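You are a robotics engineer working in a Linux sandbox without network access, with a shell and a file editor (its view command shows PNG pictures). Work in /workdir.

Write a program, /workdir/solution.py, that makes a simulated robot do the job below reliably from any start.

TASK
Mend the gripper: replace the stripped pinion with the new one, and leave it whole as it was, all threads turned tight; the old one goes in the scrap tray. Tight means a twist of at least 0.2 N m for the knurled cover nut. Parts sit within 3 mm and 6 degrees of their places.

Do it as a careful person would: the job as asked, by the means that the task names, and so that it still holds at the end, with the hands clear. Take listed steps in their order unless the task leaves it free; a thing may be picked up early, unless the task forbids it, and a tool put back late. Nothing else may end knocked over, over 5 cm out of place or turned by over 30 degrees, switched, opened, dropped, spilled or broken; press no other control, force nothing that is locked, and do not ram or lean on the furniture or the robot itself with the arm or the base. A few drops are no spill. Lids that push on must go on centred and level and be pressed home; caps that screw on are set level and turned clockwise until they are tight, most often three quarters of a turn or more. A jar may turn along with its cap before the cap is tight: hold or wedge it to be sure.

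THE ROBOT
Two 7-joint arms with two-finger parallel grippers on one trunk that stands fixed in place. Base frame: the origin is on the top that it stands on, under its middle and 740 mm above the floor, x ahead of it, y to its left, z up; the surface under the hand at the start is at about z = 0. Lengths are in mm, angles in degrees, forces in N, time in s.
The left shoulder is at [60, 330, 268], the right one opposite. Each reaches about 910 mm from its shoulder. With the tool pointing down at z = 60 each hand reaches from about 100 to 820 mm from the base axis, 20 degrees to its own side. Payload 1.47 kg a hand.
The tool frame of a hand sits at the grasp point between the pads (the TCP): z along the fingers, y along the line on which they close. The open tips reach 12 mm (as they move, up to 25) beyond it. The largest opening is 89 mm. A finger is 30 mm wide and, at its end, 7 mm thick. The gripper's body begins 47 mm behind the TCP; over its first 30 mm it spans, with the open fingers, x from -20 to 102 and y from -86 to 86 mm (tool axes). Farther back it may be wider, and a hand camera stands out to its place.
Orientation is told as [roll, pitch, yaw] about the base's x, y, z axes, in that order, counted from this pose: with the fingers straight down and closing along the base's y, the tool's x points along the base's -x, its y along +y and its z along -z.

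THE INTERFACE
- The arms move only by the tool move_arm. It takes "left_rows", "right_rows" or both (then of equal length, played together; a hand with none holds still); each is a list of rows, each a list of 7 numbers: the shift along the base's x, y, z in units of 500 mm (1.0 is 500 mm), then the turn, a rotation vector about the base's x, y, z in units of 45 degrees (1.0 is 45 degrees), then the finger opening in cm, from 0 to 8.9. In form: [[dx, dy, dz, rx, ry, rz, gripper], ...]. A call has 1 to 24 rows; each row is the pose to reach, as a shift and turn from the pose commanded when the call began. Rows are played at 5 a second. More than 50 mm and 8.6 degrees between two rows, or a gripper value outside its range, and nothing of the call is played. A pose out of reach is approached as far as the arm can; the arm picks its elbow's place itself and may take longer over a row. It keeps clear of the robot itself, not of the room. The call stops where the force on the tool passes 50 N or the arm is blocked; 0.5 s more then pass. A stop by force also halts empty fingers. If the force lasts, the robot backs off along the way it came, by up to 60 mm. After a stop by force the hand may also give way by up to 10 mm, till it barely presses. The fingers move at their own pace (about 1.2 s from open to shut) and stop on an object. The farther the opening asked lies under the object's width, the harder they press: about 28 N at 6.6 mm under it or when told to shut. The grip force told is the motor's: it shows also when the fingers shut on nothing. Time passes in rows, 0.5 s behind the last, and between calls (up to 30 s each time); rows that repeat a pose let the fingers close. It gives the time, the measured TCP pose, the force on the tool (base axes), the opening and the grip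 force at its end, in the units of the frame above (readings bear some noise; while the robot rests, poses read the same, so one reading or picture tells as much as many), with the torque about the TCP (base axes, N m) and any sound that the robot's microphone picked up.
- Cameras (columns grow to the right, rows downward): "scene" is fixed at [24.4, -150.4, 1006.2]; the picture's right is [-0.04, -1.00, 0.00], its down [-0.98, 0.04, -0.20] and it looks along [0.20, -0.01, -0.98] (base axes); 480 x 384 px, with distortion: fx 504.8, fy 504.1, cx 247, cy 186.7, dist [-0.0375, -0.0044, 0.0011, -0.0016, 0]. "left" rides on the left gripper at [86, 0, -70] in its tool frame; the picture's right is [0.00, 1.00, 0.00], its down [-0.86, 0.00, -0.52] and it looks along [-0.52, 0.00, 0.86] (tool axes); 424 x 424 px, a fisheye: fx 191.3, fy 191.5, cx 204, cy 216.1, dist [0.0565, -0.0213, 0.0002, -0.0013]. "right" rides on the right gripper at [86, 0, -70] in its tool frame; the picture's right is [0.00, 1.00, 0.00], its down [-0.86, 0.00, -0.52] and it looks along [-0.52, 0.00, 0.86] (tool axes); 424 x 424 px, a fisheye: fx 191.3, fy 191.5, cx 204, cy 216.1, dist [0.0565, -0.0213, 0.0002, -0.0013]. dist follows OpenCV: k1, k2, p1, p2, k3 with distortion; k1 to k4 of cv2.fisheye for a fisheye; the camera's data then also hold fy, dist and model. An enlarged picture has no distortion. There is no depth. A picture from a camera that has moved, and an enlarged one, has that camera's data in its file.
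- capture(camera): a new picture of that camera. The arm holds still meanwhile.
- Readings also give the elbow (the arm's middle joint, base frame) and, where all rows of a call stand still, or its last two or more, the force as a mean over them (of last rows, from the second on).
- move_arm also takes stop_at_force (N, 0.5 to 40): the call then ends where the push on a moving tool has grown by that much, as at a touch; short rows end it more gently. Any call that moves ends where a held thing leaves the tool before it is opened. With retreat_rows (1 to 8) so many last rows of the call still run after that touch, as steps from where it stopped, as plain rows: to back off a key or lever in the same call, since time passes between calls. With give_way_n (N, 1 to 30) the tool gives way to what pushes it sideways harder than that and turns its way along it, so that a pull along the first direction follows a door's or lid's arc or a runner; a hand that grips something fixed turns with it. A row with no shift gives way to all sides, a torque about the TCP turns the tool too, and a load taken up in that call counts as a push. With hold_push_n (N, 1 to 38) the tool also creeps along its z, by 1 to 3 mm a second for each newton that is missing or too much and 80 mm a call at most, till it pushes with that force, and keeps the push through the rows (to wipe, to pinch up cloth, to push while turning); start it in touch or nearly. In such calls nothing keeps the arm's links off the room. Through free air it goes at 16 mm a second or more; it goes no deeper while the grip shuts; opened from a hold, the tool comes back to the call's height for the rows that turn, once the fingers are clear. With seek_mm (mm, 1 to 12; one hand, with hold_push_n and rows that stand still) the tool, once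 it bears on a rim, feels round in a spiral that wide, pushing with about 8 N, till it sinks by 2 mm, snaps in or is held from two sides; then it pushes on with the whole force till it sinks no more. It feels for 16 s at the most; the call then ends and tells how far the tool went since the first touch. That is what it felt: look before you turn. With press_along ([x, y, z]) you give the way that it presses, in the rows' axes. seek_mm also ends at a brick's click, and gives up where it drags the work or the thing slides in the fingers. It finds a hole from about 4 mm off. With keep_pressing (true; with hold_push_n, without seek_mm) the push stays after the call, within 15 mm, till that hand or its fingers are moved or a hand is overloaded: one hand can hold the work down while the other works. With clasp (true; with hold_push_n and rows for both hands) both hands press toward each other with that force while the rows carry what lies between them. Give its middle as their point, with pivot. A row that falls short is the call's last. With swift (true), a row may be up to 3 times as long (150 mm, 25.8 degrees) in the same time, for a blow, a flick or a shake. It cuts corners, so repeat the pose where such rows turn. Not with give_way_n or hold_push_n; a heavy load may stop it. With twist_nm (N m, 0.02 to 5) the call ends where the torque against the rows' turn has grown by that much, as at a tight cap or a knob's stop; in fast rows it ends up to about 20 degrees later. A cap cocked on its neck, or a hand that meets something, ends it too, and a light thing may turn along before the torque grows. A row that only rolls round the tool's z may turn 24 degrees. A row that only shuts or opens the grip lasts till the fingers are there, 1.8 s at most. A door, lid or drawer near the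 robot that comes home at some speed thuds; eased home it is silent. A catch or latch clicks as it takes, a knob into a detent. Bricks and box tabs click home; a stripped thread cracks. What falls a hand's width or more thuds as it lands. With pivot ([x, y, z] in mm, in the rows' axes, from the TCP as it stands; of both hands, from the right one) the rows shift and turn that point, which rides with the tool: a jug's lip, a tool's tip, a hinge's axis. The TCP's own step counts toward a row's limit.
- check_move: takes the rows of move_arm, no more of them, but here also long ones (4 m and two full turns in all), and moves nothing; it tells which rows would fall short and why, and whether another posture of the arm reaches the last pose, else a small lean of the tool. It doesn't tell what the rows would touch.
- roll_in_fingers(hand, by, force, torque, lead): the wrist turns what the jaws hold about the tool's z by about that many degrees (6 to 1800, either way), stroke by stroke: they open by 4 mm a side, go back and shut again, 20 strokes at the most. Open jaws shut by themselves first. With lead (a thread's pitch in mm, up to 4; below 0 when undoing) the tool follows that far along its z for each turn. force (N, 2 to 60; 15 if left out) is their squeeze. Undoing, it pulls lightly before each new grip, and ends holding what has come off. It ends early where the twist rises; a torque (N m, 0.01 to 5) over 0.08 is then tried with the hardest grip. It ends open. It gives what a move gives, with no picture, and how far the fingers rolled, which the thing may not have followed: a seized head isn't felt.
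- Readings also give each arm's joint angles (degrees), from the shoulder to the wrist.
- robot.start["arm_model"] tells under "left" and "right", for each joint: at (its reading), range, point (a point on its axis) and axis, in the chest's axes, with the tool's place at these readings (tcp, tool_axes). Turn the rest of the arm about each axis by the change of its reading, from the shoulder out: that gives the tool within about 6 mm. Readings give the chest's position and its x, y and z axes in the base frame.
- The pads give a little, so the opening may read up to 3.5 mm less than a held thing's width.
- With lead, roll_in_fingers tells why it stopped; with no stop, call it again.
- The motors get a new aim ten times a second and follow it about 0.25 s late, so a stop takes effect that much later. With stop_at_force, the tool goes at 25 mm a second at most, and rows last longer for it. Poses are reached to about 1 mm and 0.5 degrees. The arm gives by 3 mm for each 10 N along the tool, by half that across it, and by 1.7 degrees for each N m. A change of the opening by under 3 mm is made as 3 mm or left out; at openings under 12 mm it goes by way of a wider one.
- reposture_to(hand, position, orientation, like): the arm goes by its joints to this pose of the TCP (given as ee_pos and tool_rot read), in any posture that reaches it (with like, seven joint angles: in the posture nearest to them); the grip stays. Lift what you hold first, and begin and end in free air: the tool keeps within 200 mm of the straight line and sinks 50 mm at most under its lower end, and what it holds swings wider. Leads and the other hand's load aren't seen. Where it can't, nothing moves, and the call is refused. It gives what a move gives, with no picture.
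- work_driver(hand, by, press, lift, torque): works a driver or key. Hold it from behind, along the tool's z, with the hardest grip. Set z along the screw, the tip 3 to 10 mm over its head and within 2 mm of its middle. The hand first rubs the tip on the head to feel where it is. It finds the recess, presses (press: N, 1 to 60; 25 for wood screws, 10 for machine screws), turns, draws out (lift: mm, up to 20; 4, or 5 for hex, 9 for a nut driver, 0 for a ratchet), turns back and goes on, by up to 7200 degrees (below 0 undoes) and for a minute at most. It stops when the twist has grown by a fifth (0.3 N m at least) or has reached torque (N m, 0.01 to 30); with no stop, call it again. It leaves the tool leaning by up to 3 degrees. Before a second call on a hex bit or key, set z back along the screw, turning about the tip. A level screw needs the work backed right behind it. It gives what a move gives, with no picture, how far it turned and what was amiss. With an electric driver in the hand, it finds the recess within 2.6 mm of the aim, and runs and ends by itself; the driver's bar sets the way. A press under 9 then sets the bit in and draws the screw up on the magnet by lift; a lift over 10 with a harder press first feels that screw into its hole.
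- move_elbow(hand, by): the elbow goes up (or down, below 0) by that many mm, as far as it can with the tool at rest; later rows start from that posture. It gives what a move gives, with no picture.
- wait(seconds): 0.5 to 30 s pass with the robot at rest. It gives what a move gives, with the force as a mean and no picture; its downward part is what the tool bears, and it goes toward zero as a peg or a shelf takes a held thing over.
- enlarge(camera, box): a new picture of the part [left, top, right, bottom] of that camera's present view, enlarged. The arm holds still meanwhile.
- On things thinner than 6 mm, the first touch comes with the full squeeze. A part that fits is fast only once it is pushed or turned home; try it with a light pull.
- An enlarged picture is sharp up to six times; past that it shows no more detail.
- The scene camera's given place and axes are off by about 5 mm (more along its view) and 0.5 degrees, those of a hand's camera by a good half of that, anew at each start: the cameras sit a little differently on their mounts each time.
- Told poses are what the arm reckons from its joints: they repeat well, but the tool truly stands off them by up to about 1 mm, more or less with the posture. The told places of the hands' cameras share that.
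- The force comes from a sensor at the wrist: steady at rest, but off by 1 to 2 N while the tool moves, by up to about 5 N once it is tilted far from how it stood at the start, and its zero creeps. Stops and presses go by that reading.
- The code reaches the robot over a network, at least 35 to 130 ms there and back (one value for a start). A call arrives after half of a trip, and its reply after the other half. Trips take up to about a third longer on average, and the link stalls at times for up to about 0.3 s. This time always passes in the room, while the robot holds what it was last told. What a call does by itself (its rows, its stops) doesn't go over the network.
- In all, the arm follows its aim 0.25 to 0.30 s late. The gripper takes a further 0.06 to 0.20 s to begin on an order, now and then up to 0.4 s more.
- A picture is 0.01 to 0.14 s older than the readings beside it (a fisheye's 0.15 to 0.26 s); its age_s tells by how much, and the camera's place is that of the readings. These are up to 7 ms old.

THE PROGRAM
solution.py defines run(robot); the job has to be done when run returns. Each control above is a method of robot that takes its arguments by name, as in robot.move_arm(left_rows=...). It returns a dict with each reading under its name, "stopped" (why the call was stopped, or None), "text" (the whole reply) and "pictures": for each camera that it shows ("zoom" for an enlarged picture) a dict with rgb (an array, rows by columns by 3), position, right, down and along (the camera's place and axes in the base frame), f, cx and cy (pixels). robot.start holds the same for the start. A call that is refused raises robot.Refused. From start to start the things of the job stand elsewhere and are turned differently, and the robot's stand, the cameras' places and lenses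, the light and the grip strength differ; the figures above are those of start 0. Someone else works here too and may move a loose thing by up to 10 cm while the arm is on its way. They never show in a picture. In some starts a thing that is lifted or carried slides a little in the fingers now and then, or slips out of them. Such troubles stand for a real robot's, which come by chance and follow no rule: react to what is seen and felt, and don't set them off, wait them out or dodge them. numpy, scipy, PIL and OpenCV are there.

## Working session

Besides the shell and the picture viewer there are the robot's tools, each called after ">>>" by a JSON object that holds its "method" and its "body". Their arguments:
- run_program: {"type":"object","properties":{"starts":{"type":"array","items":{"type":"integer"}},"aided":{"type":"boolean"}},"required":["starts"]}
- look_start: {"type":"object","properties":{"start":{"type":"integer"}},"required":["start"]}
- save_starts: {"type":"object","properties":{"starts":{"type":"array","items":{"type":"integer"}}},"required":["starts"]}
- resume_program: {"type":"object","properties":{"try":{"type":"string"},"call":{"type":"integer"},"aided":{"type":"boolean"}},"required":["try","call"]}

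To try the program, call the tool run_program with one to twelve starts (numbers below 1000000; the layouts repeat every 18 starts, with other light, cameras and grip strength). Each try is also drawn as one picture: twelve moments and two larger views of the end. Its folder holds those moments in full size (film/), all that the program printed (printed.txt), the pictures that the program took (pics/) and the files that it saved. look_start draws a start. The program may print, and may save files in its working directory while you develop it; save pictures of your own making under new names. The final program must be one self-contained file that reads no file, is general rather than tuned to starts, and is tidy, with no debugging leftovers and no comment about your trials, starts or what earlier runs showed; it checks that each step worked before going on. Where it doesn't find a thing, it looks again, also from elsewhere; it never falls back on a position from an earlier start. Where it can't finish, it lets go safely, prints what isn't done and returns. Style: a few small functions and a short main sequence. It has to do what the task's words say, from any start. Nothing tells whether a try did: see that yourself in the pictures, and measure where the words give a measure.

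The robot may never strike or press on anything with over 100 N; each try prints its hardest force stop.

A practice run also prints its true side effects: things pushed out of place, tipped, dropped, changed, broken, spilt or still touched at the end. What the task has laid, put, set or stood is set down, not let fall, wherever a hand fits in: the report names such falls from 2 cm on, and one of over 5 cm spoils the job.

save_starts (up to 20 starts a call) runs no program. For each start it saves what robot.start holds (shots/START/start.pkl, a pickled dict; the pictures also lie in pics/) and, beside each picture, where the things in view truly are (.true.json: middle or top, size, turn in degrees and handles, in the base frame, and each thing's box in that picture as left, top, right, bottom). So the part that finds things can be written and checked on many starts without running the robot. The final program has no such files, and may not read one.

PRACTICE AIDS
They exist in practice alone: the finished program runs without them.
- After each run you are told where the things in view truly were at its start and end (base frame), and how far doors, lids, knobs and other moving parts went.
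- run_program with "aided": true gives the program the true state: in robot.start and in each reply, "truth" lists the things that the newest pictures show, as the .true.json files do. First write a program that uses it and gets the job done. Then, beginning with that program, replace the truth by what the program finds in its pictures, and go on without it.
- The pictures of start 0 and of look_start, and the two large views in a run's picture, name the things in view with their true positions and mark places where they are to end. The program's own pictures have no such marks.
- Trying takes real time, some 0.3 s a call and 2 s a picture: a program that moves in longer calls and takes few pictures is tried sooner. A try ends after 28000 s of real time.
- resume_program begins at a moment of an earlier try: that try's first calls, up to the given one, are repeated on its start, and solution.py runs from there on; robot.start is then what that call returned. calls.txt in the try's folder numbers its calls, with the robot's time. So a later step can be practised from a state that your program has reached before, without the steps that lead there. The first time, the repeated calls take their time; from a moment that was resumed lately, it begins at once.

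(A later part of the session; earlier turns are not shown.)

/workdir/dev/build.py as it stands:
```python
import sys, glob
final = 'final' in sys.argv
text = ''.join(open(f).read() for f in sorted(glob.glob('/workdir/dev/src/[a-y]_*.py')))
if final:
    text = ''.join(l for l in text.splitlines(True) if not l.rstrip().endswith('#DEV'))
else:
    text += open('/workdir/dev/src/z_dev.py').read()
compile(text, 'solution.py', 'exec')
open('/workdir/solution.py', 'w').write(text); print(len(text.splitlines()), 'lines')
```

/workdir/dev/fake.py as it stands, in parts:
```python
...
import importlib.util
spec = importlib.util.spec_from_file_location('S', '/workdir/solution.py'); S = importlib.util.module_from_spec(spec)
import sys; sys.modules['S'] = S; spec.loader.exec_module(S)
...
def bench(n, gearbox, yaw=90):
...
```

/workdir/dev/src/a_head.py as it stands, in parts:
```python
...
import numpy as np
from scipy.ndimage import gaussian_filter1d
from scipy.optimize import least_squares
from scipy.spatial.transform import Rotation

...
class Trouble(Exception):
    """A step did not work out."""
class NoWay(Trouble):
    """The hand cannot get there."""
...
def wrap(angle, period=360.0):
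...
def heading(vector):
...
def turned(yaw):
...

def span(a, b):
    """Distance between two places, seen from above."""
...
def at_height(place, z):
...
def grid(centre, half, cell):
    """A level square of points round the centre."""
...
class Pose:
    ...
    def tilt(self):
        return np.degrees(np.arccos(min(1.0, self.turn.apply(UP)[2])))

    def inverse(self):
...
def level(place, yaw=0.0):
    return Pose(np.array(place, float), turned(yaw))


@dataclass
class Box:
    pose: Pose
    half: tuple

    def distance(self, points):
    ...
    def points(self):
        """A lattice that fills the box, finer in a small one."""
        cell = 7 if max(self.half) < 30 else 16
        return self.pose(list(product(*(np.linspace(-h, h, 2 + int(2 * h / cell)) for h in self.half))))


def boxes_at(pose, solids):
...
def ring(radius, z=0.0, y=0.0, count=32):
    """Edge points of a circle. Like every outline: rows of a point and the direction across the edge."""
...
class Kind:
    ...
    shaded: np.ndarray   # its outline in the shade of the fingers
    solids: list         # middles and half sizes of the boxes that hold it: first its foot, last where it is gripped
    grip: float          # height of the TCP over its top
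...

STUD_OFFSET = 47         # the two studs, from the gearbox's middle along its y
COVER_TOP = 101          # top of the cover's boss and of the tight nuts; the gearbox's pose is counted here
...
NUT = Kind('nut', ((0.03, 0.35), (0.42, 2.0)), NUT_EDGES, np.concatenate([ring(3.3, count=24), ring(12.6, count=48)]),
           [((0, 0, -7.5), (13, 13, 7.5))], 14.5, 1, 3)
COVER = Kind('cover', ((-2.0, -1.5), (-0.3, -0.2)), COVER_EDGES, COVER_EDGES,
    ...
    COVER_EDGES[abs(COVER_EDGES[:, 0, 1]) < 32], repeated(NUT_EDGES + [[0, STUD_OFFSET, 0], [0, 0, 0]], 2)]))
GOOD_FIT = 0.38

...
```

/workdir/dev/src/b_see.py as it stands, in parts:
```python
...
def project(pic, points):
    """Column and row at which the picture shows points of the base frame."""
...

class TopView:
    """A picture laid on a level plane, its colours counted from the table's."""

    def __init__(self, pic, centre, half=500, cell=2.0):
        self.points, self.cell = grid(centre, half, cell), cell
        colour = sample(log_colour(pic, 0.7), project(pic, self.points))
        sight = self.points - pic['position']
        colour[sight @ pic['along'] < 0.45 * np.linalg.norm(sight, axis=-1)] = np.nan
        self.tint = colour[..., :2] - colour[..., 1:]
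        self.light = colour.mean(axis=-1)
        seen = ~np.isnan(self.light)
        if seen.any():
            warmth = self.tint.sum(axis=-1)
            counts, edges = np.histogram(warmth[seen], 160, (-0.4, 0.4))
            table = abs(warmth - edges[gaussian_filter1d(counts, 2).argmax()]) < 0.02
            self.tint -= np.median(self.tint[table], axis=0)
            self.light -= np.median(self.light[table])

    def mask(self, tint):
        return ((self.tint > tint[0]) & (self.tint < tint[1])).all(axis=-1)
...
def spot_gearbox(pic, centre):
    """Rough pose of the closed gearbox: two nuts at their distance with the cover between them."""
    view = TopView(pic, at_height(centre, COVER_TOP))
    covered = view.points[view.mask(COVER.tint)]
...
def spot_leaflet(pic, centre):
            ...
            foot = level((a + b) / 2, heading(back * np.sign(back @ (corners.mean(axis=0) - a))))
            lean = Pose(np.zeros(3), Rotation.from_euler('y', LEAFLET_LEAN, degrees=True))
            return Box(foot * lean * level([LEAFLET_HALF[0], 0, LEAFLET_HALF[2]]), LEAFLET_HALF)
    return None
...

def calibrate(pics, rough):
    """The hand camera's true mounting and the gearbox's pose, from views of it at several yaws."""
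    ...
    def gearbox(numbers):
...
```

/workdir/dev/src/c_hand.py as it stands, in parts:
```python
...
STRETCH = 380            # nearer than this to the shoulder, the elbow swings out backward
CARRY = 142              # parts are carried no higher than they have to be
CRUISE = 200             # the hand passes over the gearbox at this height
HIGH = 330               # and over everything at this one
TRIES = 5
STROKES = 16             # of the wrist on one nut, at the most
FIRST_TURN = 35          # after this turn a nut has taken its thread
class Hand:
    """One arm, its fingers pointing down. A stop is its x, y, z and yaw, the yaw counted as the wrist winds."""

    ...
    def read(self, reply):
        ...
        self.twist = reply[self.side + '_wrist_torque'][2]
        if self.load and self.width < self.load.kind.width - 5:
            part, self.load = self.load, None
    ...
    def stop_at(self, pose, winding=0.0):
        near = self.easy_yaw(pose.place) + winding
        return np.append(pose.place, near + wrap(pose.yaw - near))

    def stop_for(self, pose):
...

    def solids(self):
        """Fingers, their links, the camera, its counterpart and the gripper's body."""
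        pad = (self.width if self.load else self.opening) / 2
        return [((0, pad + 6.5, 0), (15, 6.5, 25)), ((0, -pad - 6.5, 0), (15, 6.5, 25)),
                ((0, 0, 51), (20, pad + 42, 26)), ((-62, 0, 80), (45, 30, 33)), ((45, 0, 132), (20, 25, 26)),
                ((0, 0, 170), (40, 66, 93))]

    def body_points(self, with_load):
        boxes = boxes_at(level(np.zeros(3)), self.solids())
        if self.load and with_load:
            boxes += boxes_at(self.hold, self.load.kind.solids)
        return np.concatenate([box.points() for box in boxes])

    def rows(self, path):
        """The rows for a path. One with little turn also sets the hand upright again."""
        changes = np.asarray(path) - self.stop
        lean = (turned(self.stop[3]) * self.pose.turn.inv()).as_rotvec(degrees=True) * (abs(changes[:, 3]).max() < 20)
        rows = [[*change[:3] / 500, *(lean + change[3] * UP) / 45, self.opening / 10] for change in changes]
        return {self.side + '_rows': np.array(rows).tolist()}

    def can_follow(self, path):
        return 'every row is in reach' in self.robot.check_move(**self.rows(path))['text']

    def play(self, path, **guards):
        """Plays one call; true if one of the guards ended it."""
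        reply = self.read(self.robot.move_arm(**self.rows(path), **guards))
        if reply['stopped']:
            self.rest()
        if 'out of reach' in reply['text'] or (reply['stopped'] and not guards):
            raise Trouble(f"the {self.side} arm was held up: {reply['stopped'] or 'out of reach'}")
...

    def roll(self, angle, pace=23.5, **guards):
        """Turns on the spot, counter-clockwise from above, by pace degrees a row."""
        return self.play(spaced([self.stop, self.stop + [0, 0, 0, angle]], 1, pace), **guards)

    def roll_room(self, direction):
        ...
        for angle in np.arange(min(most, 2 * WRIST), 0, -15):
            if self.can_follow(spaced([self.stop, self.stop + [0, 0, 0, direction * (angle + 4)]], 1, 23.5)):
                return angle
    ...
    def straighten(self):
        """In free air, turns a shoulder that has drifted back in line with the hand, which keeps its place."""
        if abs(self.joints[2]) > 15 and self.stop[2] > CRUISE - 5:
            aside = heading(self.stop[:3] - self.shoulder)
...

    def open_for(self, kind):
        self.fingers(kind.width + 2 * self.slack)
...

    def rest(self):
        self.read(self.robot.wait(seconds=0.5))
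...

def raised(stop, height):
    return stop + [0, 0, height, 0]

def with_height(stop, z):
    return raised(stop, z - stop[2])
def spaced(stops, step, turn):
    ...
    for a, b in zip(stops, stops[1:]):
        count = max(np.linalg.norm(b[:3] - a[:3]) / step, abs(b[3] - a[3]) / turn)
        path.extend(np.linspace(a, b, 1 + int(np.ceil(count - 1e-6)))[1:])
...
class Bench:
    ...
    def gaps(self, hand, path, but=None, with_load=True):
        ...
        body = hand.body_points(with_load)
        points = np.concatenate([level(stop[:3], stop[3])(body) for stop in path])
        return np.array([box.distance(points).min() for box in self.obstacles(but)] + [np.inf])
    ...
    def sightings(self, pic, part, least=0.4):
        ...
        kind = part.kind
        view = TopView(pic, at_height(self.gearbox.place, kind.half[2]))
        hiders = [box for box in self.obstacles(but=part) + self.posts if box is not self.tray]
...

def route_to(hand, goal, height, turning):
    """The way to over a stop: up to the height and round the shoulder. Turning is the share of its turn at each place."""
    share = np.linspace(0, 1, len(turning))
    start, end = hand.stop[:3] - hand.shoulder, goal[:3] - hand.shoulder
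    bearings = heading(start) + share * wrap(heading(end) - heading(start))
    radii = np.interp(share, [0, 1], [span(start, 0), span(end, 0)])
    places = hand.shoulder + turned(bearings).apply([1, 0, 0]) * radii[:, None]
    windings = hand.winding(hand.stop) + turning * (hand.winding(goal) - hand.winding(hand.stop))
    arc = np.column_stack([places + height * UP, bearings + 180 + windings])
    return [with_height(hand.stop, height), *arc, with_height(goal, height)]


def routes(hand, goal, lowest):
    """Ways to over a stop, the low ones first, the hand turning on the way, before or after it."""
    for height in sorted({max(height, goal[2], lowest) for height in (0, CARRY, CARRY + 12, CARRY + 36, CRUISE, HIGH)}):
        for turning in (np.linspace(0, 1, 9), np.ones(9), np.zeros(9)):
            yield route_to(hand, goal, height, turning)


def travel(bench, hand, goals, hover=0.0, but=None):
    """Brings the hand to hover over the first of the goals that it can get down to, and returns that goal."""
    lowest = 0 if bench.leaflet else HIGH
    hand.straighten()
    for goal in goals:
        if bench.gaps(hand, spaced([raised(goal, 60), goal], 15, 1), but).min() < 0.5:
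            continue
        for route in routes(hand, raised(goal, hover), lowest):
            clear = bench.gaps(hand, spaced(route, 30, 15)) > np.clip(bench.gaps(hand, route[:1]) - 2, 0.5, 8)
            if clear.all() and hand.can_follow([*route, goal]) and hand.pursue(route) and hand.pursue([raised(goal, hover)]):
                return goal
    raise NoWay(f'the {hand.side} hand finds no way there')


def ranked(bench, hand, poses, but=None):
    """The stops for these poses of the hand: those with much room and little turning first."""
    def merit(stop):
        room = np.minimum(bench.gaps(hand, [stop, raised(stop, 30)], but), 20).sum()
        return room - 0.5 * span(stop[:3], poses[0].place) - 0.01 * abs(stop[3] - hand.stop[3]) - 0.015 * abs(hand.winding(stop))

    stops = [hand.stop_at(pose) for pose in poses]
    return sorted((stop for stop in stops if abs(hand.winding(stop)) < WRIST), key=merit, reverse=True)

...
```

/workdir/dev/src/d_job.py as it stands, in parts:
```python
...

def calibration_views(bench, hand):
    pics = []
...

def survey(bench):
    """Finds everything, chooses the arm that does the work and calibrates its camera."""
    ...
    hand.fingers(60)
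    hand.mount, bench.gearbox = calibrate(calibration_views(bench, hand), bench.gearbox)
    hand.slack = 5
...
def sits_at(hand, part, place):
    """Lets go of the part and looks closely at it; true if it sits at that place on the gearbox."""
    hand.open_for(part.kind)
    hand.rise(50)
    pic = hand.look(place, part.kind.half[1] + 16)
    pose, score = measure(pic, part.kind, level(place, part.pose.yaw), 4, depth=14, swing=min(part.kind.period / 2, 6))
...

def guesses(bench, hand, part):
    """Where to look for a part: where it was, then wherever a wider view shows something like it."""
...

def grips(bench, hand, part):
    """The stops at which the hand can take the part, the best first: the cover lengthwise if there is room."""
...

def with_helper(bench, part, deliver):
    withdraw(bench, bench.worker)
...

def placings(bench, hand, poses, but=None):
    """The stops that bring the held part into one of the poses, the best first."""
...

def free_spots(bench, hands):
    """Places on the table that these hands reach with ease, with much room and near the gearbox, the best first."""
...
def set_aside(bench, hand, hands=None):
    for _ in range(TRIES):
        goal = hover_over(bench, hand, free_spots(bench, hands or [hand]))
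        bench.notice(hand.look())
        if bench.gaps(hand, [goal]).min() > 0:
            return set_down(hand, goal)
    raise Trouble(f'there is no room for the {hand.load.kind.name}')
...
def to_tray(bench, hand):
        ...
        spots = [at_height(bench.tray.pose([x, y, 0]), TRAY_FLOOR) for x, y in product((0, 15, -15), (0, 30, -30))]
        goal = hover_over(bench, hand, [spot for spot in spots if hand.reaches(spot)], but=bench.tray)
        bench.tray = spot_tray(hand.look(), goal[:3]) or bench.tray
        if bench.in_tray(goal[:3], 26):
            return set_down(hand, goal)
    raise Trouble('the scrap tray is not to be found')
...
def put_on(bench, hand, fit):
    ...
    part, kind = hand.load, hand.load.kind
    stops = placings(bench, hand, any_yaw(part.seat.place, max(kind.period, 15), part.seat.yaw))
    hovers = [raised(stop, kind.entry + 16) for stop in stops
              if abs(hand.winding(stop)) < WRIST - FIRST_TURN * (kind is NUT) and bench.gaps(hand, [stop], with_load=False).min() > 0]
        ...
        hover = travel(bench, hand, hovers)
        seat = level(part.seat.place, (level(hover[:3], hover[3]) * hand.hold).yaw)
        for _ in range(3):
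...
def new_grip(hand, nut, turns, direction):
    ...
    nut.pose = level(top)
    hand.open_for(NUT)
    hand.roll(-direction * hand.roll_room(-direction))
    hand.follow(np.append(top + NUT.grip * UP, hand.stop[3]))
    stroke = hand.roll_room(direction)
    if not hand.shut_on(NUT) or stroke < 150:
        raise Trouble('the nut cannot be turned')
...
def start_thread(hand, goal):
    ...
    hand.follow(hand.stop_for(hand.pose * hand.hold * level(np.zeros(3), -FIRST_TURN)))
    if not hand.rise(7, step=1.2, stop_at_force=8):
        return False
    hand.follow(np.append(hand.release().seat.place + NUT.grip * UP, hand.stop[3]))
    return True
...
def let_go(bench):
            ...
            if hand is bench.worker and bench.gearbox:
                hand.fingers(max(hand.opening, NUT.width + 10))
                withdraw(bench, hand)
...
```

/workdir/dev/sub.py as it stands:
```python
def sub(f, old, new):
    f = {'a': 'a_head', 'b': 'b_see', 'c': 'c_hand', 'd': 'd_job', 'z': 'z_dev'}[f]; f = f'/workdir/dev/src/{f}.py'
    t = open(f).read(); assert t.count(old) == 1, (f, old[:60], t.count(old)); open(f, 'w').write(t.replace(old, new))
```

```bash
cd /workdir/dev; cat > e2.py <<'EOF'
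from sub import sub
def cut(f, a, b, new):
    p = '/workdir/dev/src/' + {'a': 'a_head', 'b': 'b_see', 'c': 'c_hand', 'd': 'd_job'}[f] + '.py'
    t = open(p).read(); i = t.index(a); j = t.index(b, i) if b else len(t)
    open(p, 'w').write(t[:i] + new + t[j:])

# ---------------- head
sub('a', "from scipy.ndimage import gaussian_filter1d\nfrom scipy.optimize import least_squares\n",
    "from scipy.ndimage import gaussian_filter1d, maximum_filter1d\nfrom scipy.optimize import differential_evolution, least_squares\n")
sub('a', '''def span(a, b):''', '''def pitched(lean):
    return Rotation.from_euler('y', lean, degrees=True)


def span(a, b):''')
sub('a', "        return np.degrees(np.arccos(min(1.0, self.turn.apply(UP)[2])))", "        return np.degrees(np.arccos(np.clip(self.turn.apply(UP)[2], -1, 1)))")
sub('a', '''    return Pose(np.array(place, float), turned(yaw))

''', '''    return Pose(np.array(place, float), turned(yaw))


def leaning(lean):
    return Pose(np.zeros(3), pitched(lean))

''')
sub('a', '''        cell = 7 if max(self.half) < 30 else 16
        return self.pose(list(product(*(np.linspace(-h, h, 2 + int(2 * h / cell)) for h in self.half))))
''', '''        cell = 7 if max(self.half) < 30 else max(16, min(self.half) / 1.8)
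        lines = [np.linspace(-h, h, 2 + int(2 * h / cell)) for h in self.half]
        return self.pose(np.stack(np.meshgrid(*lines), axis=-1).reshape(-1, 3))

    def corners(self):
        """The corners of the box or, if it is square, of the cylinder in it."""
        square = self.half[0] == self.half[1]
        rim = ring(1, count=16)[:, 0] if square else np.array(list(product((-1, 1), (-1, 1), [0])))
        return self.pose(np.concatenate([rim - UP, rim + UP]) * self.half)
''')
cut('a', "    solids: list ", "STUD_OFFSET = 47", '''    solids: list         # middles and half sizes of the boxes that hold it, from its foot up
    grip: float          # height of the TCP over its top
    period: float        # it looks the same after this turn
    entry: float         # how far it slides onto its shaft or studs

    @property
    def bulk(self):
        """Its widest solid."""
        return max(self.solids, key=lambda solid: solid[1])

    @property
    def half(self):
        return self.bulk[1]

    @property
    def height(self):
        return self.solids[0][1][2] - self.solids[0][0][2]


@dataclass(eq=False)
class Part:
    kind: Kind
    seat: Pose           # where it rests on the gearbox
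    pose: Pose           # where it was last seen; None if it has not been

    @property
    def handle(self):
        """The box by which it is gripped: the upper one or, if it has toppled, the widest."""
        return boxes_at(self.pose, [self.kind.solids[-1] if self.pose.tilt < 40 else self.kind.bulk])[0]

    @property
    def width(self):
        return 2 * self.handle.half[0]


''')
sub('a', "           [((0, 0, -7.5), (13, 13, 7.5))], 14.5, 1, 3)", "           [((0, 0, -13), (8, 8, 2)), ((0, 0, -5.5), (13, 13, 5.5))], 14.5, 1, 3)")
sub('a', "GOOD_FIT = 0.38", "GOOD_FIT = 0.42")

# ---------------- seeing
cut('b', "class TopView:", "    def mask(self, tint):", '''class TopView:
    """A picture laid on a level plane, its colours counted from the table's as this view or another shows it."""

    def __init__(self, pic, centre, half=500, cell=2.0, table=None):
        self.points, self.cell, self.eye = grid(centre, half, cell), cell, pic['position']
        colour = sample(log_colour(pic, 0.7), project(pic, self.points))
        sight = self.points - self.eye
        colour[sight @ pic['along'] < 0.45 * np.linalg.norm(sight, axis=-1)] = np.nan
        tint = colour[..., :2] - colour[..., 1:]
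        self.table = commonest(tint.reshape(-1, 2)) if table is None else table
        self.tint = tint - self.table

    def cells(self, points):
        """Column and row at which the view shows points off its plane."""
        sight, corner = points - self.eye, self.points[0, 0]
        return (self.eye + sight * (corner - self.eye)[2] / sight[..., 2:] - corner)[..., 1::-1] / self.cell

''')
sub('b', '''class TopView:''', '''def commonest(tints):
    warmth = np.nan_to_num(tints.sum(axis=1), nan=9)
    counts, edges = np.histogram(warmth, 160, (-0.4, 0.4))
    near = abs(warmth - edges[gaussian_filter1d(counts, 2).argmax()]) < 0.02
    return np.median(tints[near], axis=0) if near.any() else np.zeros(2)


class TopView:''')
sub('b', "            lean = Pose(np.zeros(3), Rotation.from_euler('y', LEAFLET_LEAN, degrees=True))\n            return Box(foot * lean * level(",
    "            return Box(foot * leaning(LEAFLET_LEAN) * level(")
sub('b', "    view = TopView(pic, at_height(centre, COVER_TOP))", "    view = TopView(pic, at_height(centre, COVER_TOP))")
sub('b', '''def calibrate(pics, rough):''', '''def overlaps(views, masks, pieces):
    """For each view, the area of the convex pieces' silhouette and how much of it lies on the mask."""
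    for view, mask in zip(views, masks):
        canvas = np.zeros_like(mask)
        for corners in pieces:
            cv2.fillConvexPoly(canvas, cv2.convexHull((16 * view.cells(corners)).astype(np.int32)), 1, shift=4)
        yield cv2.countNonZero(canvas), cv2.countNonZero(canvas & mask)


def lying_pose(views, kind, places):
    """The pose, any way up and near one of the places, in which a part best covers its colour; None if it is not there."""
    masks = [view.mask(kind.tint).astype(np.uint8) for view in views]
    votes = sum(np.sqrt(np.nan_to_num(sample(cv2.GaussianBlur(mask.astype(np.float32), (0, 0), kind.half[0] / 2 / view.cell),
                                             view.cells(places[:len(places) // 64 * 64].reshape(-1, 64, 3)))))
                for view, mask in zip(views, masks))
    pieces = [box.corners() for box in boxes_at(level(np.zeros(3)), kind.solids)]

    def pose(numbers):
        return Pose(places[votes.argmax()] + numbers[:3], Rotation.from_euler('ZYZ', numbers[3:], degrees=True)) * level(
            np.negative(kind.bulk[0]))

    def misfit(numbers):
        return sum(0.4 * area - on for area, on in overlaps(views, masks, list(map(pose(numbers), pieces))))

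    bounds = [(-0.8 * kind.half[1], 0.8 * kind.half[1])] * 3 + [(-200, 200), (0, 180), (-100, 100)]
    best = differential_evolution(misfit, bounds, popsize=15, maxiter=90, tol=0.002, polish=False, seed=1).x
    shares = sorted(on / max(area, 1) for area, on in overlaps(views, masks, list(map(pose(best), pieces))))
    dev_lying(views, masks, kind, pose(best), shares, places)  #DEV
    return pose(best) if shares[-2] > 0.6 else None


def calibrate(pics, rough):''')

# ---------------- the hand
sub('c', '''CARRY = 142              # parts are carried no higher than they have to be
''', '''LOW = 40                 # parts are carried this high over the table
''')
sub('c', "TRIES = 5\n", "LEANS = range(-30, 61, 10)   # the hand can lean this far over the table, its camera down or up\nTRIES = 5\n")
sub('c', '''"""One arm, its fingers pointing down. A stop is its x, y, z and yaw, the yaw counted as the wrist winds."""''',
    '''"""One arm. A stop is its x, y, z, its yaw, counted as the wrist winds, and its lean about the closing line."""''')
sub('c', "self.width < self.load.kind.width - 5:", "self.width < self.load.width - 6:")
sub('c', "        return np.append(pose.place, near + wrap(pose.yaw - near))\n",
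    "        lean = -np.degrees(np.arcsin(pose.turn.apply([1, 0, 0])[2]))\n        return np.array([*pose.place, near + wrap(pose.yaw - near), round(lean, -1)])\n")
cut('c', "    def solids(self):", "    def can_follow(self, path):", '''    def solids(self):
        """Fingers, their links, the camera, its counterpart, the gripper's body and the wrist."""
        pad = (self.width if self.load else self.opening) / 2
        return [((0, pad + 6.5, 0), (15, 6.5, 25)), ((0, -pad - 6.5, 0), (15, 6.5, 25)),
                ((0, 0, 51), (20, pad + 42, 26)), ((-62, 0, 80), (45, 30, 33)), ((45, 0, 132), (20, 25, 26)),
                ((0, 0, 140), (40, 66, 63)), ((0, 0, 255), (110, 110, 50))]

    def body_points(self, with_load=True):
        boxes = boxes_at(level(np.zeros(3)), self.solids())
        if self.load and with_load:
            boxes += boxes_at(self.hold, self.load.kind.solids)
        return np.concatenate([box.points() for box in boxes])

    def depth(self, lean):
        """How far the hand and its load reach under the TCP."""
        return -leaning(lean)(self.body_points())[:, 2].min()

    def rows(self, path):
        """The rows for a path. One with little turn also takes any stray tilt out of the hand."""
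        changes = np.asarray(path) - self.stop
        start = self.pose if abs(changes[:, 3]).max() < 20 else pose_at(self.stop)
        rows = []
        for stop, change in zip(path, changes):
            turn = (pose_at(stop).turn * start.turn.inv()).as_rotvec(degrees=True) + 1e-9
            turn += 360 * round((change[3] - turn[2]) / 360) * np.sign(turn[2]) * turn / np.linalg.norm(turn)
            rows.append([*change[:3] / 500, *turn / 45, self.opening / 10])
        return {self.side + '_rows': np.array(rows).tolist()}

''')
sub('c', "spaced([self.stop, self.stop + [0, 0, 0, angle]], 1, pace)", "spaced([self.stop, rolled(self.stop, angle)], 1, pace)")
sub('c', "spaced([self.stop, self.stop + [0, 0, 0, direction * (angle + 4)]], 1, 23.5)", "spaced([self.stop, rolled(self.stop, direction * (angle + 4))], 1, 23.5)")
sub('c', "        if abs(self.joints[2]) > 15 and self.stop[2] > CRUISE - 5:", "        if abs(self.joints[2]) > 15 and self.stop[2] > CRUISE - 5 and not self.stop[4]:")
cut('c', "    def open_for(self, kind):", "    def rest(self):", '''    def open_for(self, part):
        self.fingers(part.width + 2 * self.slack)

    def shut_on(self, part):
        """Shuts the fingers as hard as they go; true if they stop at the part's width."""
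        self.fingers(0)
        return abs(self.width - part.width) < 4

    def release(self):
        part, self.load = self.load, None
        self.open_for(part)
        pose = self.pose * self.hold
        part.pose = level(pose.place, pose.yaw)
        return part

''')
cut('c', "def raised(stop, height):", "def with_height(stop, z):", '''def pose_at(stop):
    return Pose(stop[:3], turned(stop[3]) * pitched(stop[4]))


def raised(stop, height):
    return stop + [0, 0, height, 0, 0]


def rolled(stop, angle):
    return stop + [0, 0, 0, angle, 0]


def moved_to(stop, place):
    return np.append(place, stop[3:])


''')
sub('c', "abs(b[3] - a[3]) / turn)", "np.linalg.norm(b[3:] - a[3:]) / turn)")
sub('c', "        points = np.concatenate([level(stop[:3], stop[3])(body) for stop in path])", "        points = np.concatenate([pose_at(stop)(body) for stop in path])")
sub('c', "view = TopView(pic, at_height(self.gearbox.place, kind.half[2]))", "view = TopView(pic, at_height(self.gearbox.place, kind.height + kind.bulk[0][2]))")
cut('c', "def route_to(hand, goal, height, turning):", "def ranked(", '''def route_to(hand, goal, height, turning):
    """The way to over a stop, round the shoulder and at that height. Turning is the share of its turn at each place."""
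    share = np.linspace(0, 1, len(turning))
    start, end = hand.stop[:3] - hand.shoulder, goal[:3] - hand.shoulder
    bearings = heading(start) + share * wrap(heading(end) - heading(start))
    radii = np.interp(share, [0, 1], [span(start, 0), span(end, 0)])
    places = hand.shoulder + turned(bearings).apply([1, 0, 0]) * radii[:, None]
    windings = np.interp(turning, [0, 1], [hand.winding(hand.stop), hand.winding(goal)])
    leans = np.interp(turning, [0, 1], [hand.stop[4], goal[4]])
    return list(np.column_stack([places + height * UP, bearings + 180 + windings, leans]))


def lowered(bench, hand, route):
    """The route as low as it is clear, so that a part that slips has not far to fall."""
    def lowest(stop):
        heights = np.arange(LOW + hand.depth(stop[4]), HIGH, 9)
        return next((z for z in heights if bench.gaps(hand, [with_height(stop, z)]).min() > 9), HIGH)

    heights = maximum_filter1d([lowest(stop) for stop in route], 3)
    return [with_height(stop, z) for stop, z in zip(route, heights)]


def routes(bench, hand, goal):
    """Ways to over a stop, the low ones first, the hand turning all along, at the beginning or at the end."""
    share = np.linspace(0, 1, 17)
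    turnings = (share, np.clip(8 * share, 0, 1), np.clip(8 * share - 7, 0, 1))
    if hand.load:
        ways = [lowered(bench, hand, route_to(hand, goal, HIGH, turning)) for turning in turnings]
        yield from sorted(ways, key=lambda way: round(np.mean(way, axis=0)[2] / 5))
    for height in sorted({max(height, goal[2]) for height in ((0, CRUISE, HIGH) if bench.leaflet else [HIGH])}):
        for turning in turnings:
            yield route_to(hand, goal, height, turning)


def travel(bench, hand, goals, hover=0.0, but=None):
    """Brings the hand to hover over the first of the goals that it can get down to, and returns that goal."""
    hand.straighten()
    for goal in goals:
        if bench.gaps(hand, spaced([raised(goal, 60), goal], 15, 1), but).min() < 0.5:
            continue
        clear = (route for route in routes(bench, hand, raised(goal, hover))
                 if (bench.gaps(hand, spaced(route, 30, 15)) > np.clip(bench.gaps(hand, route[:1]) - 2, 0.5, 8)).all())
        for route in islice(clear, 4):
            if hand.can_follow([*route, goal]) and hand.pursue(route) and hand.pursue([raised(goal, hover)]):
                return goal
    raise NoWay(f'the {hand.side} hand finds no way there')


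''')

# ---------------- the job
cut('d', "def calibration_views(bench, hand):", "def survey(bench):", '''def views_round(bench, hand, centre, radius):
    """Enlarged pictures of a place, with the camera on different sides of it."""
    pics = []
    for winding, height in ((-110, 40), (-35, 0), (40, 30), (115, 0)):
        place = at_height(centre, CRUISE + height)
        with suppress(NoWay):
            travel(bench, hand, [np.array([*place, hand.easy_yaw(place) + winding + off, 0]) for off in (0, 20, -20, 40)])
            pics.append(hand.look(centre, radius))
    return pics


''')
sub('d', "calibrate(calibration_views(bench, hand), bench.gearbox)", "calibrate(views_round(bench, hand, bench.gearbox.place, 75), bench.gearbox)")
sub('d', "    hand.open_for(part.kind)\n    hand.rise(50)\n    pic = hand.look(place,", "    hand.open_for(part)\n    hand.rise(50)\n    pic = hand.look(place,")
sub('d', '''def guesses(bench, hand, part):''', '''def locate(bench, hand, part):
    """Looks from several sides round where the part should be; true, and its pose is taken, if it lies there anyhow."""
    centre = at_height(part.pose.place, 50)
    pics = views_round(bench, hand, centre, 150)
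    if len(pics) < 2:
        return False
    table = TopView(hand.look(), centre).table
    places = (grid(centre * FLAT, 115, 5).reshape(-1, 1, 3) + np.arange(5, 125, 5)[:, None] * UP).reshape(-1, 3)
    others = [box for other in bench.parts if other.pose and other is not part for box in boxes_at(other.pose, other.kind.solids)]
    places = places[np.all([box.distance(places) > 3 for box in others + [bench.leaflet] if box], axis=0)]
    pose = lying_pose([TopView(pic, centre, 190, 1.0, table) for pic in pics], part.kind, places)
    part.pose = pose or part.pose
    return bool(pose)


def guesses(bench, hand, part):''')
cut('d', "def grips(bench, hand, part):", "def with_helper(", '''def square_grips(bench, hand, part):
    """The stops at which the upright hand takes the standing part, the best first: the cover lengthwise if there is room."""
    def stops(step, backs):
        poses = any_yaw(part.pose.place + part.kind.grip * UP, step, part.pose.yaw)
        return ranked(bench, hand, [pose * level([back, 0, 0]) for back in backs for pose in poses], but=part)

    if part is bench.cover:
        yield from stops(180, [0])
    yield from stops(7.5, [0, -6] if part is bench.new else [0])


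def righting_lean(hold):
    """The lean of the hand in which a part that is held so stands straightest."""
    return min(LEANS, key=lambda lean: (leaning(lean) * hold).tilt + 0.05 * abs(lean))


def leaning_grips(bench, hand, part):
    """The stops at which the hand takes the part across its handle however it lies, those first that let it be righted."""
    handle = part.handle
    across, along, axis = handle.pose.turn.as_matrix().T
    point = handle.pose.place + along * np.sign(along[2]) * (abs(along[2]) > 0.3) * max(handle.half[1] - 20, 0)
    spins = any_yaw(point, 7.5)
    lines = np.array([pose.turn.apply([0, 1, 0]) for pose in spins])
    skews = abs(lines @ axis) if handle.half[0] == handle.half[1] else np.linalg.norm(np.cross(lines, across), axis=1)
    poses = []
    for lean in (0, -20, 20, -30, 40, 60):
        sink = leaning(lean)([[15, 0, -25], [-15, 0, -25]])[:, 2].min()
        offset = leaning(lean) * level([-15 * np.sin(np.radians(lean)), 0, 14])
        offset.place[2] = max(offset.place[2], handle.corners()[:, 2].min() + 2 - point[2] - sink)
        poses += [pose * offset for pose, skew in zip(spins, skews) if skew < skews.min() + 0.15]

    def effort(stop):
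        hold = pose_at(stop).inverse() * part.pose
        return max((leaning(righting_lean(hold)) * hold).tilt, 20) // 15, abs(stop[4])

    yield from sorted(ranked(bench, hand, poses, but=part), key=effort)


def close_in(hand, goal):
    """Lowers the open fingers to the stop; false if they meet something."""
    hand.follow(raised(goal, 30))
    if hand.follow(goal, step=4, stop_at_force=6):
        hand.rise(40)
        return False
    return True


def reach_for(bench, hand, part):
    """Brings the open fingers round the standing part; false if it does not stand where it was thought to."""
    hand.open_for(part)
    travel(bench, hand, (with_height(stop, CRUISE) for stop in square_grips(bench, hand, part)))
    if not sees(hand, part, 16):
        return False
    seen = part.pose
    goal = travel(bench, hand, chain(square_grips(bench, hand, part), leaning_grips(bench, hand, part)), hover=50, but=part)
    return sees(hand, part, 5) and close_in(hand, moved_to(goal, goal[:3] + part.pose.place - seen.place))


def reach_for_fallen(bench, hand, part):
    """The same for a part that may lie any way up, on the table or on something."""
    if not locate(bench, hand, part):
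        return False
    kind, middle = part.kind, part.pose(part.kind.bulk[0])
    if abs(part.pose.tilt - 90) > 70 and middle[2] < kind.height + 5:
        floor = TRAY_FLOOR * bench.in_tray(middle)
        part.pose = level(at_height(middle, floor + kind.height), part.pose.yaw)
        if reach_for(bench, hand, part):
            return True
        part.pose = level(at_height(middle, floor), part.pose.yaw) * leaning(180)
    hand.open_for(part)
    return close_in(hand, travel(bench, hand, leaning_grips(bench, hand, part), hover=50, but=part))


def lift(hand, part):
    """Draws the gripped part straight up; false if a light pull does not free it."""
    hold = hand.pose.inverse() * part.pose
    hand.load, hand.hold = part, Pose(hold.place * [1, 0, 1], hold.turn)
    start = hand.stop
    if hand.is_held_back() or hand.rise(part.kind.entry + 7, step=4, stop_at_force=12):
        hand.follow(start, step=4, stop_at_force=12)
        hand.load = None
    return hand.load is part


def take(bench, hand, part):
    """Finds the part and picks it up. What lies out of the hand's reach, the other arm brings nearer."""
    for guess in guesses(bench, hand, part):
        part.pose = guess
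        if hand is bench.worker and not hand.reaches(guess.place):
            with_helper(bench, part, set_between)
        for _ in range(2):
            if not (part.pose.tilt < 1 and reach_for(bench, hand, part) or reach_for_fallen(bench, hand, part)):
                break
            if hand.shut_on(part) and lift(hand, part):
                return
            hand.fingers(max(hand.width, part.width) + 2 * hand.slack)
    raise Trouble(f'the {part.kind.name} could not be picked up')


def carry(bench, hand, part, deliver):
    """Takes the part and delivers it. One that is lost on the way is taken again; one held askew is first stood up."""
    for _ in range(2 * TRIES):
        try:
            if hand.load is not part:
                take(bench, hand, part)
            if hand.hold.tilt > 4:
                set_aside(bench, hand)
            elif deliver(bench, hand):
                return
        except Slipped as slip:
            print(slip)
    raise Trouble(f'the {part.kind.name} could not be brought to its place')


''')
cut('d', "def placings(bench, hand, poses, but=None):", "def free_spots(", '''def hover_over(bench, hand, spots, height, but=None):
    """Brings the held part that high over the first of the spots on which it can be stood; returns the stop for that."""
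    lean = righting_lean(hand.hold)
    offset = Pose(-at_height(leaning(lean)(hand.hold.place), -hand.depth(lean)), pitched(lean))
    stops = (ranked(bench, hand, [pose * offset for pose in any_yaw(spot)], but)[:12 if lean else 6] for spot in spots)
    return travel(bench, hand, chain.from_iterable(stops), height, but)


def set_down(bench, hand, goal):
    """Lowers the held part until it touches and lets go; true if it is then seen standing there."""
    hand.follow(raised(goal, 16), step=28)
    if not hand.follow(raised(goal, -15), step=1.5, stop_at_force=3):
        raise Trouble(f'the {hand.load.kind.name} does not come to stand')
    part = hand.release()
    place = part.pose.place
    part.pose = level(at_height(place, part.kind.height + TRAY_FLOOR * bench.in_tray(place)), part.pose.yaw)
    hand.rise(50)
    return sees(hand, part, 10)


''')
sub('d', "        goal = hover_over(bench, hand, free_spots(bench, hands or [hand]))", "        goal = hover_over(bench, hand, free_spots(bench, hands or [hand]), LOW)")
sub('d', "        if bench.gaps(hand, [goal]).min() > 0:\n            return set_down(hand, goal)", "        if bench.gaps(hand, [goal]).min() > 0:\n            return set_down(bench, hand, goal)")
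sub('d', "[spot for spot in spots if hand.reaches(spot)], but=bench.tray)", "[spot for spot in spots if hand.reaches(spot)], 100, but=bench.tray)")
sub('d', "        if bench.in_tray(goal[:3], 26):\n            return set_down(hand, goal)", "        if bench.in_tray(goal[:3], 26):\n            return set_down(bench, hand, goal)")
sub('d', "    stops = placings(bench, hand, any_yaw(part.seat.place, max(kind.period, 15), part.seat.yaw))\n",
    "    seats = any_yaw(part.seat.place, max(kind.period, 15), part.seat.yaw)\n    stops = ranked(bench, hand, [seat * hand.hold.inverse() for seat in seats])\n")
sub('d', "(level(hover[:3], hover[3]) * hand.hold).yaw", "(pose_at(hover) * hand.hold).yaw")
sub('d', "    hand.open_for(NUT)\n    hand.roll(-direction * hand.roll_room(-direction))\n    hand.follow(np.append(top + NUT.grip * UP, hand.stop[3]))",
    "    hand.open_for(nut)\n    hand.roll(-direction * hand.roll_room(-direction))\n    hand.follow(moved_to(hand.stop, top + NUT.grip * UP))")
sub('d', "    if not hand.shut_on(NUT) or stroke < 150:", "    if not hand.shut_on(nut) or stroke < 150:")
sub('d', "    if not hand.rise(7, step=1.2, stop_at_force=8):\n        return False\n    hand.follow(np.append(hand.release().seat.place + NUT.grip * UP, hand.stop[3]))",
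    "    if not hand.is_held_back():\n        return False\n    nut = hand.release()\n    hand.follow(moved_to(hand.stop, nut.seat.place + NUT.grip * UP))")
sub('d', "    hand.open_for(NUT)\n    hand.rest()\n    idle = hand.twist\n    hand.shut_on(NUT)", "    hand.open_for(nut)\n    hand.rest()\n    idle = hand.twist\n    hand.shut_on(nut)")
sub('d', "hand.fingers(max(hand.opening, NUT.width + 10))", "hand.fingers(min(hand.width + 10, 89))")
sub('c', '''    def roll(self, angle''', '''    def is_held_back(self):
        """Pulls upward lightly; true if what the hand grips does not come along."""
        start = self.stop[2]
        return self.rise(9, step=1.2, stop_at_force=8) or self.stop[2] < start + 4

    def roll(self, angle''')
EOF
python3 e2.py && cat >> src/z_dev.py <<'EOF'

def dev_lying(views, masks, kind, pose, shares, places):
    _N[0] += 1; name = f"lie{_N[0]:03d}"
    centre = pose([0, 0, -kind.height / 2])
    dev_log('LYING', name, kind.name, 'centre', centre, 'tilt', pose.tilt, 'axis', pose.turn.apply(UP), 'yaw', pose.yaw, 'shares', np.array(shares), dev_truth(kind, level(centre)))
    pickle.dump(dict(views=[dict(tint=v.tint.astype(np.float16), eye=v.eye, corner=v.points[0, 0], cell=v.cell) for v in views], kind=kind.name, places=places.astype(np.float32), truth=_TRUTH[0]), open(name + '.pkl', 'wb'))
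    tiles = []
    for view, mask in zip(views, masks):
        t = np.nan_to_num(view.tint)
        im = np.clip(np.stack([110 - 150 * t[..., 1], 110 + 0 * t[..., 0], 110 + 150 * t[..., 0]], -1), 0, 255).astype(np.uint8)
        im[mask > 0] = 255
        for box in boxes_at(pose, kind.solids):
            cv2.polylines(im, [cv2.convexHull((16 * view.cells(box.corners())).astype(np.int32))], True, (0, 0, 255), 1, cv2.LINE_AA, 4)
        tiles.append(im)
    cv2.imwrite(name + '.jpg', np.hstack(tiles))
EOF
sed -i 's/^def dev_lying/\ndef dev_lying/' src/z_dev.py; python3 build.py; grep -n "\.light\|NUT.width\|kind.width\|placings\|CARRY" src/*.py
```

```text
1419 lines
```

```bash
cd /workdir/dev; cat ../runs/02[4-7]_*/log.txt | grep "check\]" | sed -e 's/^.*check\] //' -e 's/[-0-9.]\+/N/g' -e 's/\(N, \)*N/N/g' | cut -c1-200 | sort | uniq -c | sort -rn | head -12; nproc
```

```text
    535 left hand would fall short: row N (row N: the arm would meet the other arm; short by N mm and N degrees; no clear posture reaches the last pose from here; it d
    378 right hand would fall short: row N (row N: the arm would meet the other arm; short by N mm and N degrees; another posture of the arm reaches the last pose)
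    292 left hand would fall short: row N (row N: the arm would meet the other arm; short by N mm and N degrees; no clear posture reaches the last pose from here; it does with the tool turned by [N
    278 left hand would fall short: row N (row N: the arm would meet the other arm; short by N mm and N degrees; another posture of the arm reaches the last pose)
    180 left hand would fall short: row N (row N: the arm would meet the other arm; short by N mm and N degrees; no clear posture reaches the last pose from here; it 
    135 left hand would fall short: row N (row N: the arm would meet the robot's body; short by N mm and N degrees; no clear posture reaches the last pose from here)
     99 left hand would fall short: row N (row N: the arm would meet the other arm; short by N mm and N degrees; no clear posture reaches the last pose from here; it does with the tool turned b
     72 left hand would fall short: row N (row N: the arm would meet the other arm; short by N mm and N degrees; no clear posture reaches the last pose from here)
     68 left hand would fall short: row N (row N: the arm would meet the other arm; short by N mm and N degrees; no clear posture reaches the last pose from here; it does wi
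     67 left hand would fall short: row N (row N: the arm would meet the other arm; short by N mm and N degrees; no clear posture reaches the last pose from here; it doe
     54 left hand would fall short: row N (row N: the arm would meet the robot's body; short by N mm and N degrees; no clear posture reaches the last pose from here; it does with the tool turned by [N
     48 left hand would fall short: row N (row N: the arm would meet the other arm; short by N mm and N degrees; no clear posture reaches the last pose from here; it does with the tool t
2
```

```bash
cd /workdir/dev; cat > e3.py <<'EOF'
from sub import sub
sub('c', '''    def can_follow(self, path):
        return 'every row is in reach' in self.robot.check_move(**self.rows(path))['text']
''', '''    def check(self, path):
        return self.robot.check_move(**self.rows(path))['text']

    def can_follow(self, path):
        return IN_REACH in self.check(path)
''')
sub('c', "TRIES = 5\n", "IN_REACH, NO_POSTURE = 'every row is in reach', 'no clear posture'    # verdicts of check_move\nTRIES = 5\n")
sub('c', '''            if hand.can_follow([*route, goal]) and hand.pursue(route) and hand.pursue([raised(goal, hover)]):
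                return goal
''', '''            verdict = hand.check([*route, goal])
            if NO_POSTURE in verdict:
                break
            if IN_REACH in verdict and hand.pursue(route) and hand.pursue([raised(goal, hover)]):
                return goal
''')
sub('c', "    if hand.load:\n        ways =", "    if hand.load and bench.leaflet:\n        ways =")
sub('c', "        return room - 0.5 * span(stop[:3], poses[0].place) -", "        return room - 0.5 * span(stop[:3], middle) -")
sub('c', "    stops = [hand.stop_at(pose) for pose in poses]\n    return sorted((stop", "    middle = np.mean([pose.place for pose in poses], axis=0)\n    stops = [hand.stop_at(pose) for pose in poses]\n    return sorted((stop")
sub('d', '''    for guess in guesses(bench, hand, part):
        part.pose = guess
        if hand is bench.worker and not hand.reaches(guess.place):
            with_helper(bench, part, set_between)
        for _ in range(2):
            if not (part.pose.tilt < 1 and reach_for(bench, hand, part) or reach_for_fallen(bench, hand, part)):
                break
            if hand.shut_on(part) and lift(hand, part):
                return
            hand.fingers(max(hand.width, part.width) + 2 * hand.slack)
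    raise''', '''    for guess in islice(guesses(bench, hand, part), TRIES):
        part.pose = guess
        if hand is bench.worker and not hand.reaches(guess.place):
            with_helper(bench, part, set_between)
        with suppress(NoWay):
            if pick_up(bench, hand, part):
                return
    raise''')
sub('d', '''def take(bench, hand, part):''', '''def pick_up(bench, hand, part):
    """Picks the part up from about where it is thought to be; false if it is not there or does not come."""
    for _ in range(2):
        if not (part.pose.tilt < 1 and reach_for(bench, hand, part) or reach_for_fallen(bench, hand, part)):
            break
        if hand.shut_on(part) and lift(hand, part):
            return True
        hand.fingers(max(hand.width, part.width) + 2 * hand.slack)
    return False


def take(bench, hand, part):''')
EOF
python3 e3.py; cat >> src/z_dev.py <<'EOF'

DEV_DROP = __DROP__
_play, _RNG, _DROPS = Hand.play, [None], [0]
def dev_play(self, path, **guards):
    if _RNG[0] is None: _RNG[0] = np.random.default_rng(int(self.robot.start['pictures']['left']['rgb'].sum()) + __SEED__)
    rng = _RNG[0]
    if self.load and not guards and len(path) > 9 and self.hold.tilt < 4 and abs(np.array(path)[:, :2] - self.stop[:2]).max() > 40 \
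            and not getattr(self.load, 'spared', 0) and rng.random() < DEV_DROP:
        seat = _BENCH[0].gearbox.place
        near = [k for k in range(1, len(path)) if 15 < span(path[k][:3], seat) < 95]
        k = rng.choice(near) if near and rng.random() < 0.7 else rng.integers(1, len(path))
        _play(self, path[:k + 1])
        part, lean = self.load, rng.choice([0, 0, 0, 40, 60, -30])
        if lean:
            up = [raised(self.stop, 25), raised(self.stop, 25) + [0, 0, 0, 0, lean]]
            if _BENCH[0].gaps(self, spaced(up, 10, 5)).min() > 4 and self.can_follow(up): self.follow(*up)
            else: lean = 0
        dev_log('DEVDROP', part.kind.name, self.stop, 'lean', lean)
        part.spared = 1
        rows = lambda o: {self.side + '_rows': [[0, 0, 0, 0, 0, 0, o / 10]] * 2}
        self.robot.move_arm(**rows(self.width + 14))
        return self.read(self.robot.move_arm(**rows(0)))
    return _play(self, path, **guards)
_BENCH = [None]
if DEV_DROP:
    Hand.play = dev_play
    _init, _carry = Bench.__init__, carry
    def dev_init(self, robot): _init(self, robot); _BENCH[0] = self
    def carry(bench, hand, part, deliver):
        part.spared = 0
        _carry(bench, hand, part, deliver)
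    Bench.__init__ = dev_init
    DEV_LIMIT = 3500
EOF
cat > build.py <<'EOF'
import sys, glob
final = 'final' in sys.argv
opt = dict(a.split('=') for a in sys.argv[1:] if '=' in a)
text = ''.join(open(f).read() for f in sorted(glob.glob('/workdir/dev/src/[a-y]_*.py')))
if final:
    text = ''.join(l for l in text.splitlines(True) if not l.rstrip().endswith('#DEV')).rstrip() + '\n'
else:
    text += open('/workdir/dev/src/z_dev.py').read().replace('__DROP__', opt.get('drop', '0')).replace('__SEED__', opt.get('seed', '0'))
compile(text, 'solution.py', 'exec')
open('/workdir/solution.py', 'w').write(text); print(len(text.splitlines()), 'lines')
EOF
python3 build.py; cat > /tmp/t10.py <<'EOF'
import sys, time; sys.path.insert(0,'/workdir/dev')
from fake import *
L = {0:((305,-180),(329,-365)),1:((305,20),(428,-300)),2:((305,-80),(189,-214)),3:((355,-130),(171,-173)),4:((205,-230),(404,-409)),5:((255,-30),(112,-169)),6:((205,-180),(142,-54)),7:((255,-30),(348,-253)),8:((255,-30),(212,-203)),9:((255,-30),(275,-145)),10:((308,-88),(289,-204)),11:((255,-30),(329,-223)),12:((255,-30),(277,-258)),13:((308,-88),(470,-236)),14:((255,-230),(129,-232)),15:((255,-30),(321,-225)),16:((255,-30),(286,-144)),17:((255,-130),(116,-142))}
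for n,(g,p) in L.items():
    b = bench(n, g, 135 if n in (10,13) else 90)
    h = b.worker if n not in (0,1,4) else b.helper; h.opening = 26
    b.new.pose = S.level([*p,26], 0)
    for q in b.parts[:4]: q.pose = None
    t = time.time()
    ok = lambda gs: [s for s in gs if b.gaps(h, S.spaced([S.raised(s,60), s],15,1), b.new).min() >= 0.5]
    sq = ok(S.square_grips(b,h,b.new)); t1 = time.time()
    print(n, bool(b.leaflet), len(sq), np.round(sq[0],0).tolist() if sq else None, round(t1-t,1))
b = bench(9, (255,-30)); h = b.worker; h.opening = 26
for q in b.parts[:4]: q.pose = None
for p in [(255,-130),(240,-135),(320,-80),(195,-80)]:
    b.new.pose = S.level([*p,26], 0); t = time.time()
    le = ok(S.leaning_grips(b,h,b.new)); print(p, len(le), [np.round(s,0).tolist() for s in le[:3]], round(time.time()-t,1))
EOF
python3 /tmp/t10.py
```

```text
1468 lines
0 True 77 [329.0, -365.0, 38.0, 172.0, -0.0] 0.6
1 True 84 [428.0, -300.0, 38.0, 187.0, -0.0] 0.6
2 True 82 [189.0, -214.0, 38.0, 98.0, -0.0] 0.5
3 True 84 [171.0, -173.0, 38.0, 98.0, -0.0] 0.6
4 True 51 [399.0, -412.0, 38.0, 30.0, -0.0] 0.6
5 True 82 [112.0, -169.0, 38.0, 90.0, -0.0] 0.6
6 True 29 [136.0, -53.0, 38.0, -8.0, -0.0] 0.6
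7 True 84 [348.0, -253.0, 38.0, 112.0, -0.0] 0.5
8 True 75 [212.0, -203.0, 38.0, 105.0, -0.0] 0.5
9 True 9 [275.0, -151.0, 38.0, 90.0, -0.0] 0.6
10 True 66 [285.0, -209.0, 38.0, 53.0, -0.0] 0.5
11 True 84 [329.0, -223.0, 38.0, 112.0, -0.0] 0.6
12 True 82 [277.0, -258.0, 38.0, 105.0, -0.0] 0.6
13 True 82 [470.0, -236.0, 38.0, 120.0, -0.0] 0.6
14 True 76 [129.0, -232.0, 38.0, 38.0, -0.0] 0.5
15 True 62 [321.0, -225.0, 38.0, 113.0, -0.0] 0.6
16 True 16 [287.0, -150.0, 38.0, 98.0, -0.0] 0.6
17 True 79 [116.0, -142.0, 38.0, 97.0, -0.0] 0.5
(255, -130) 0 [] 1.7
(240, -135) 0 [] 1.7
(320, -80) 0 [] 1.7
(195, -80) 2 [[193.0, -80.0, 41.0, 180.0, 40.0], [189.0, -80.0, 37.0, 180.0, 60.0]] 1.8
```

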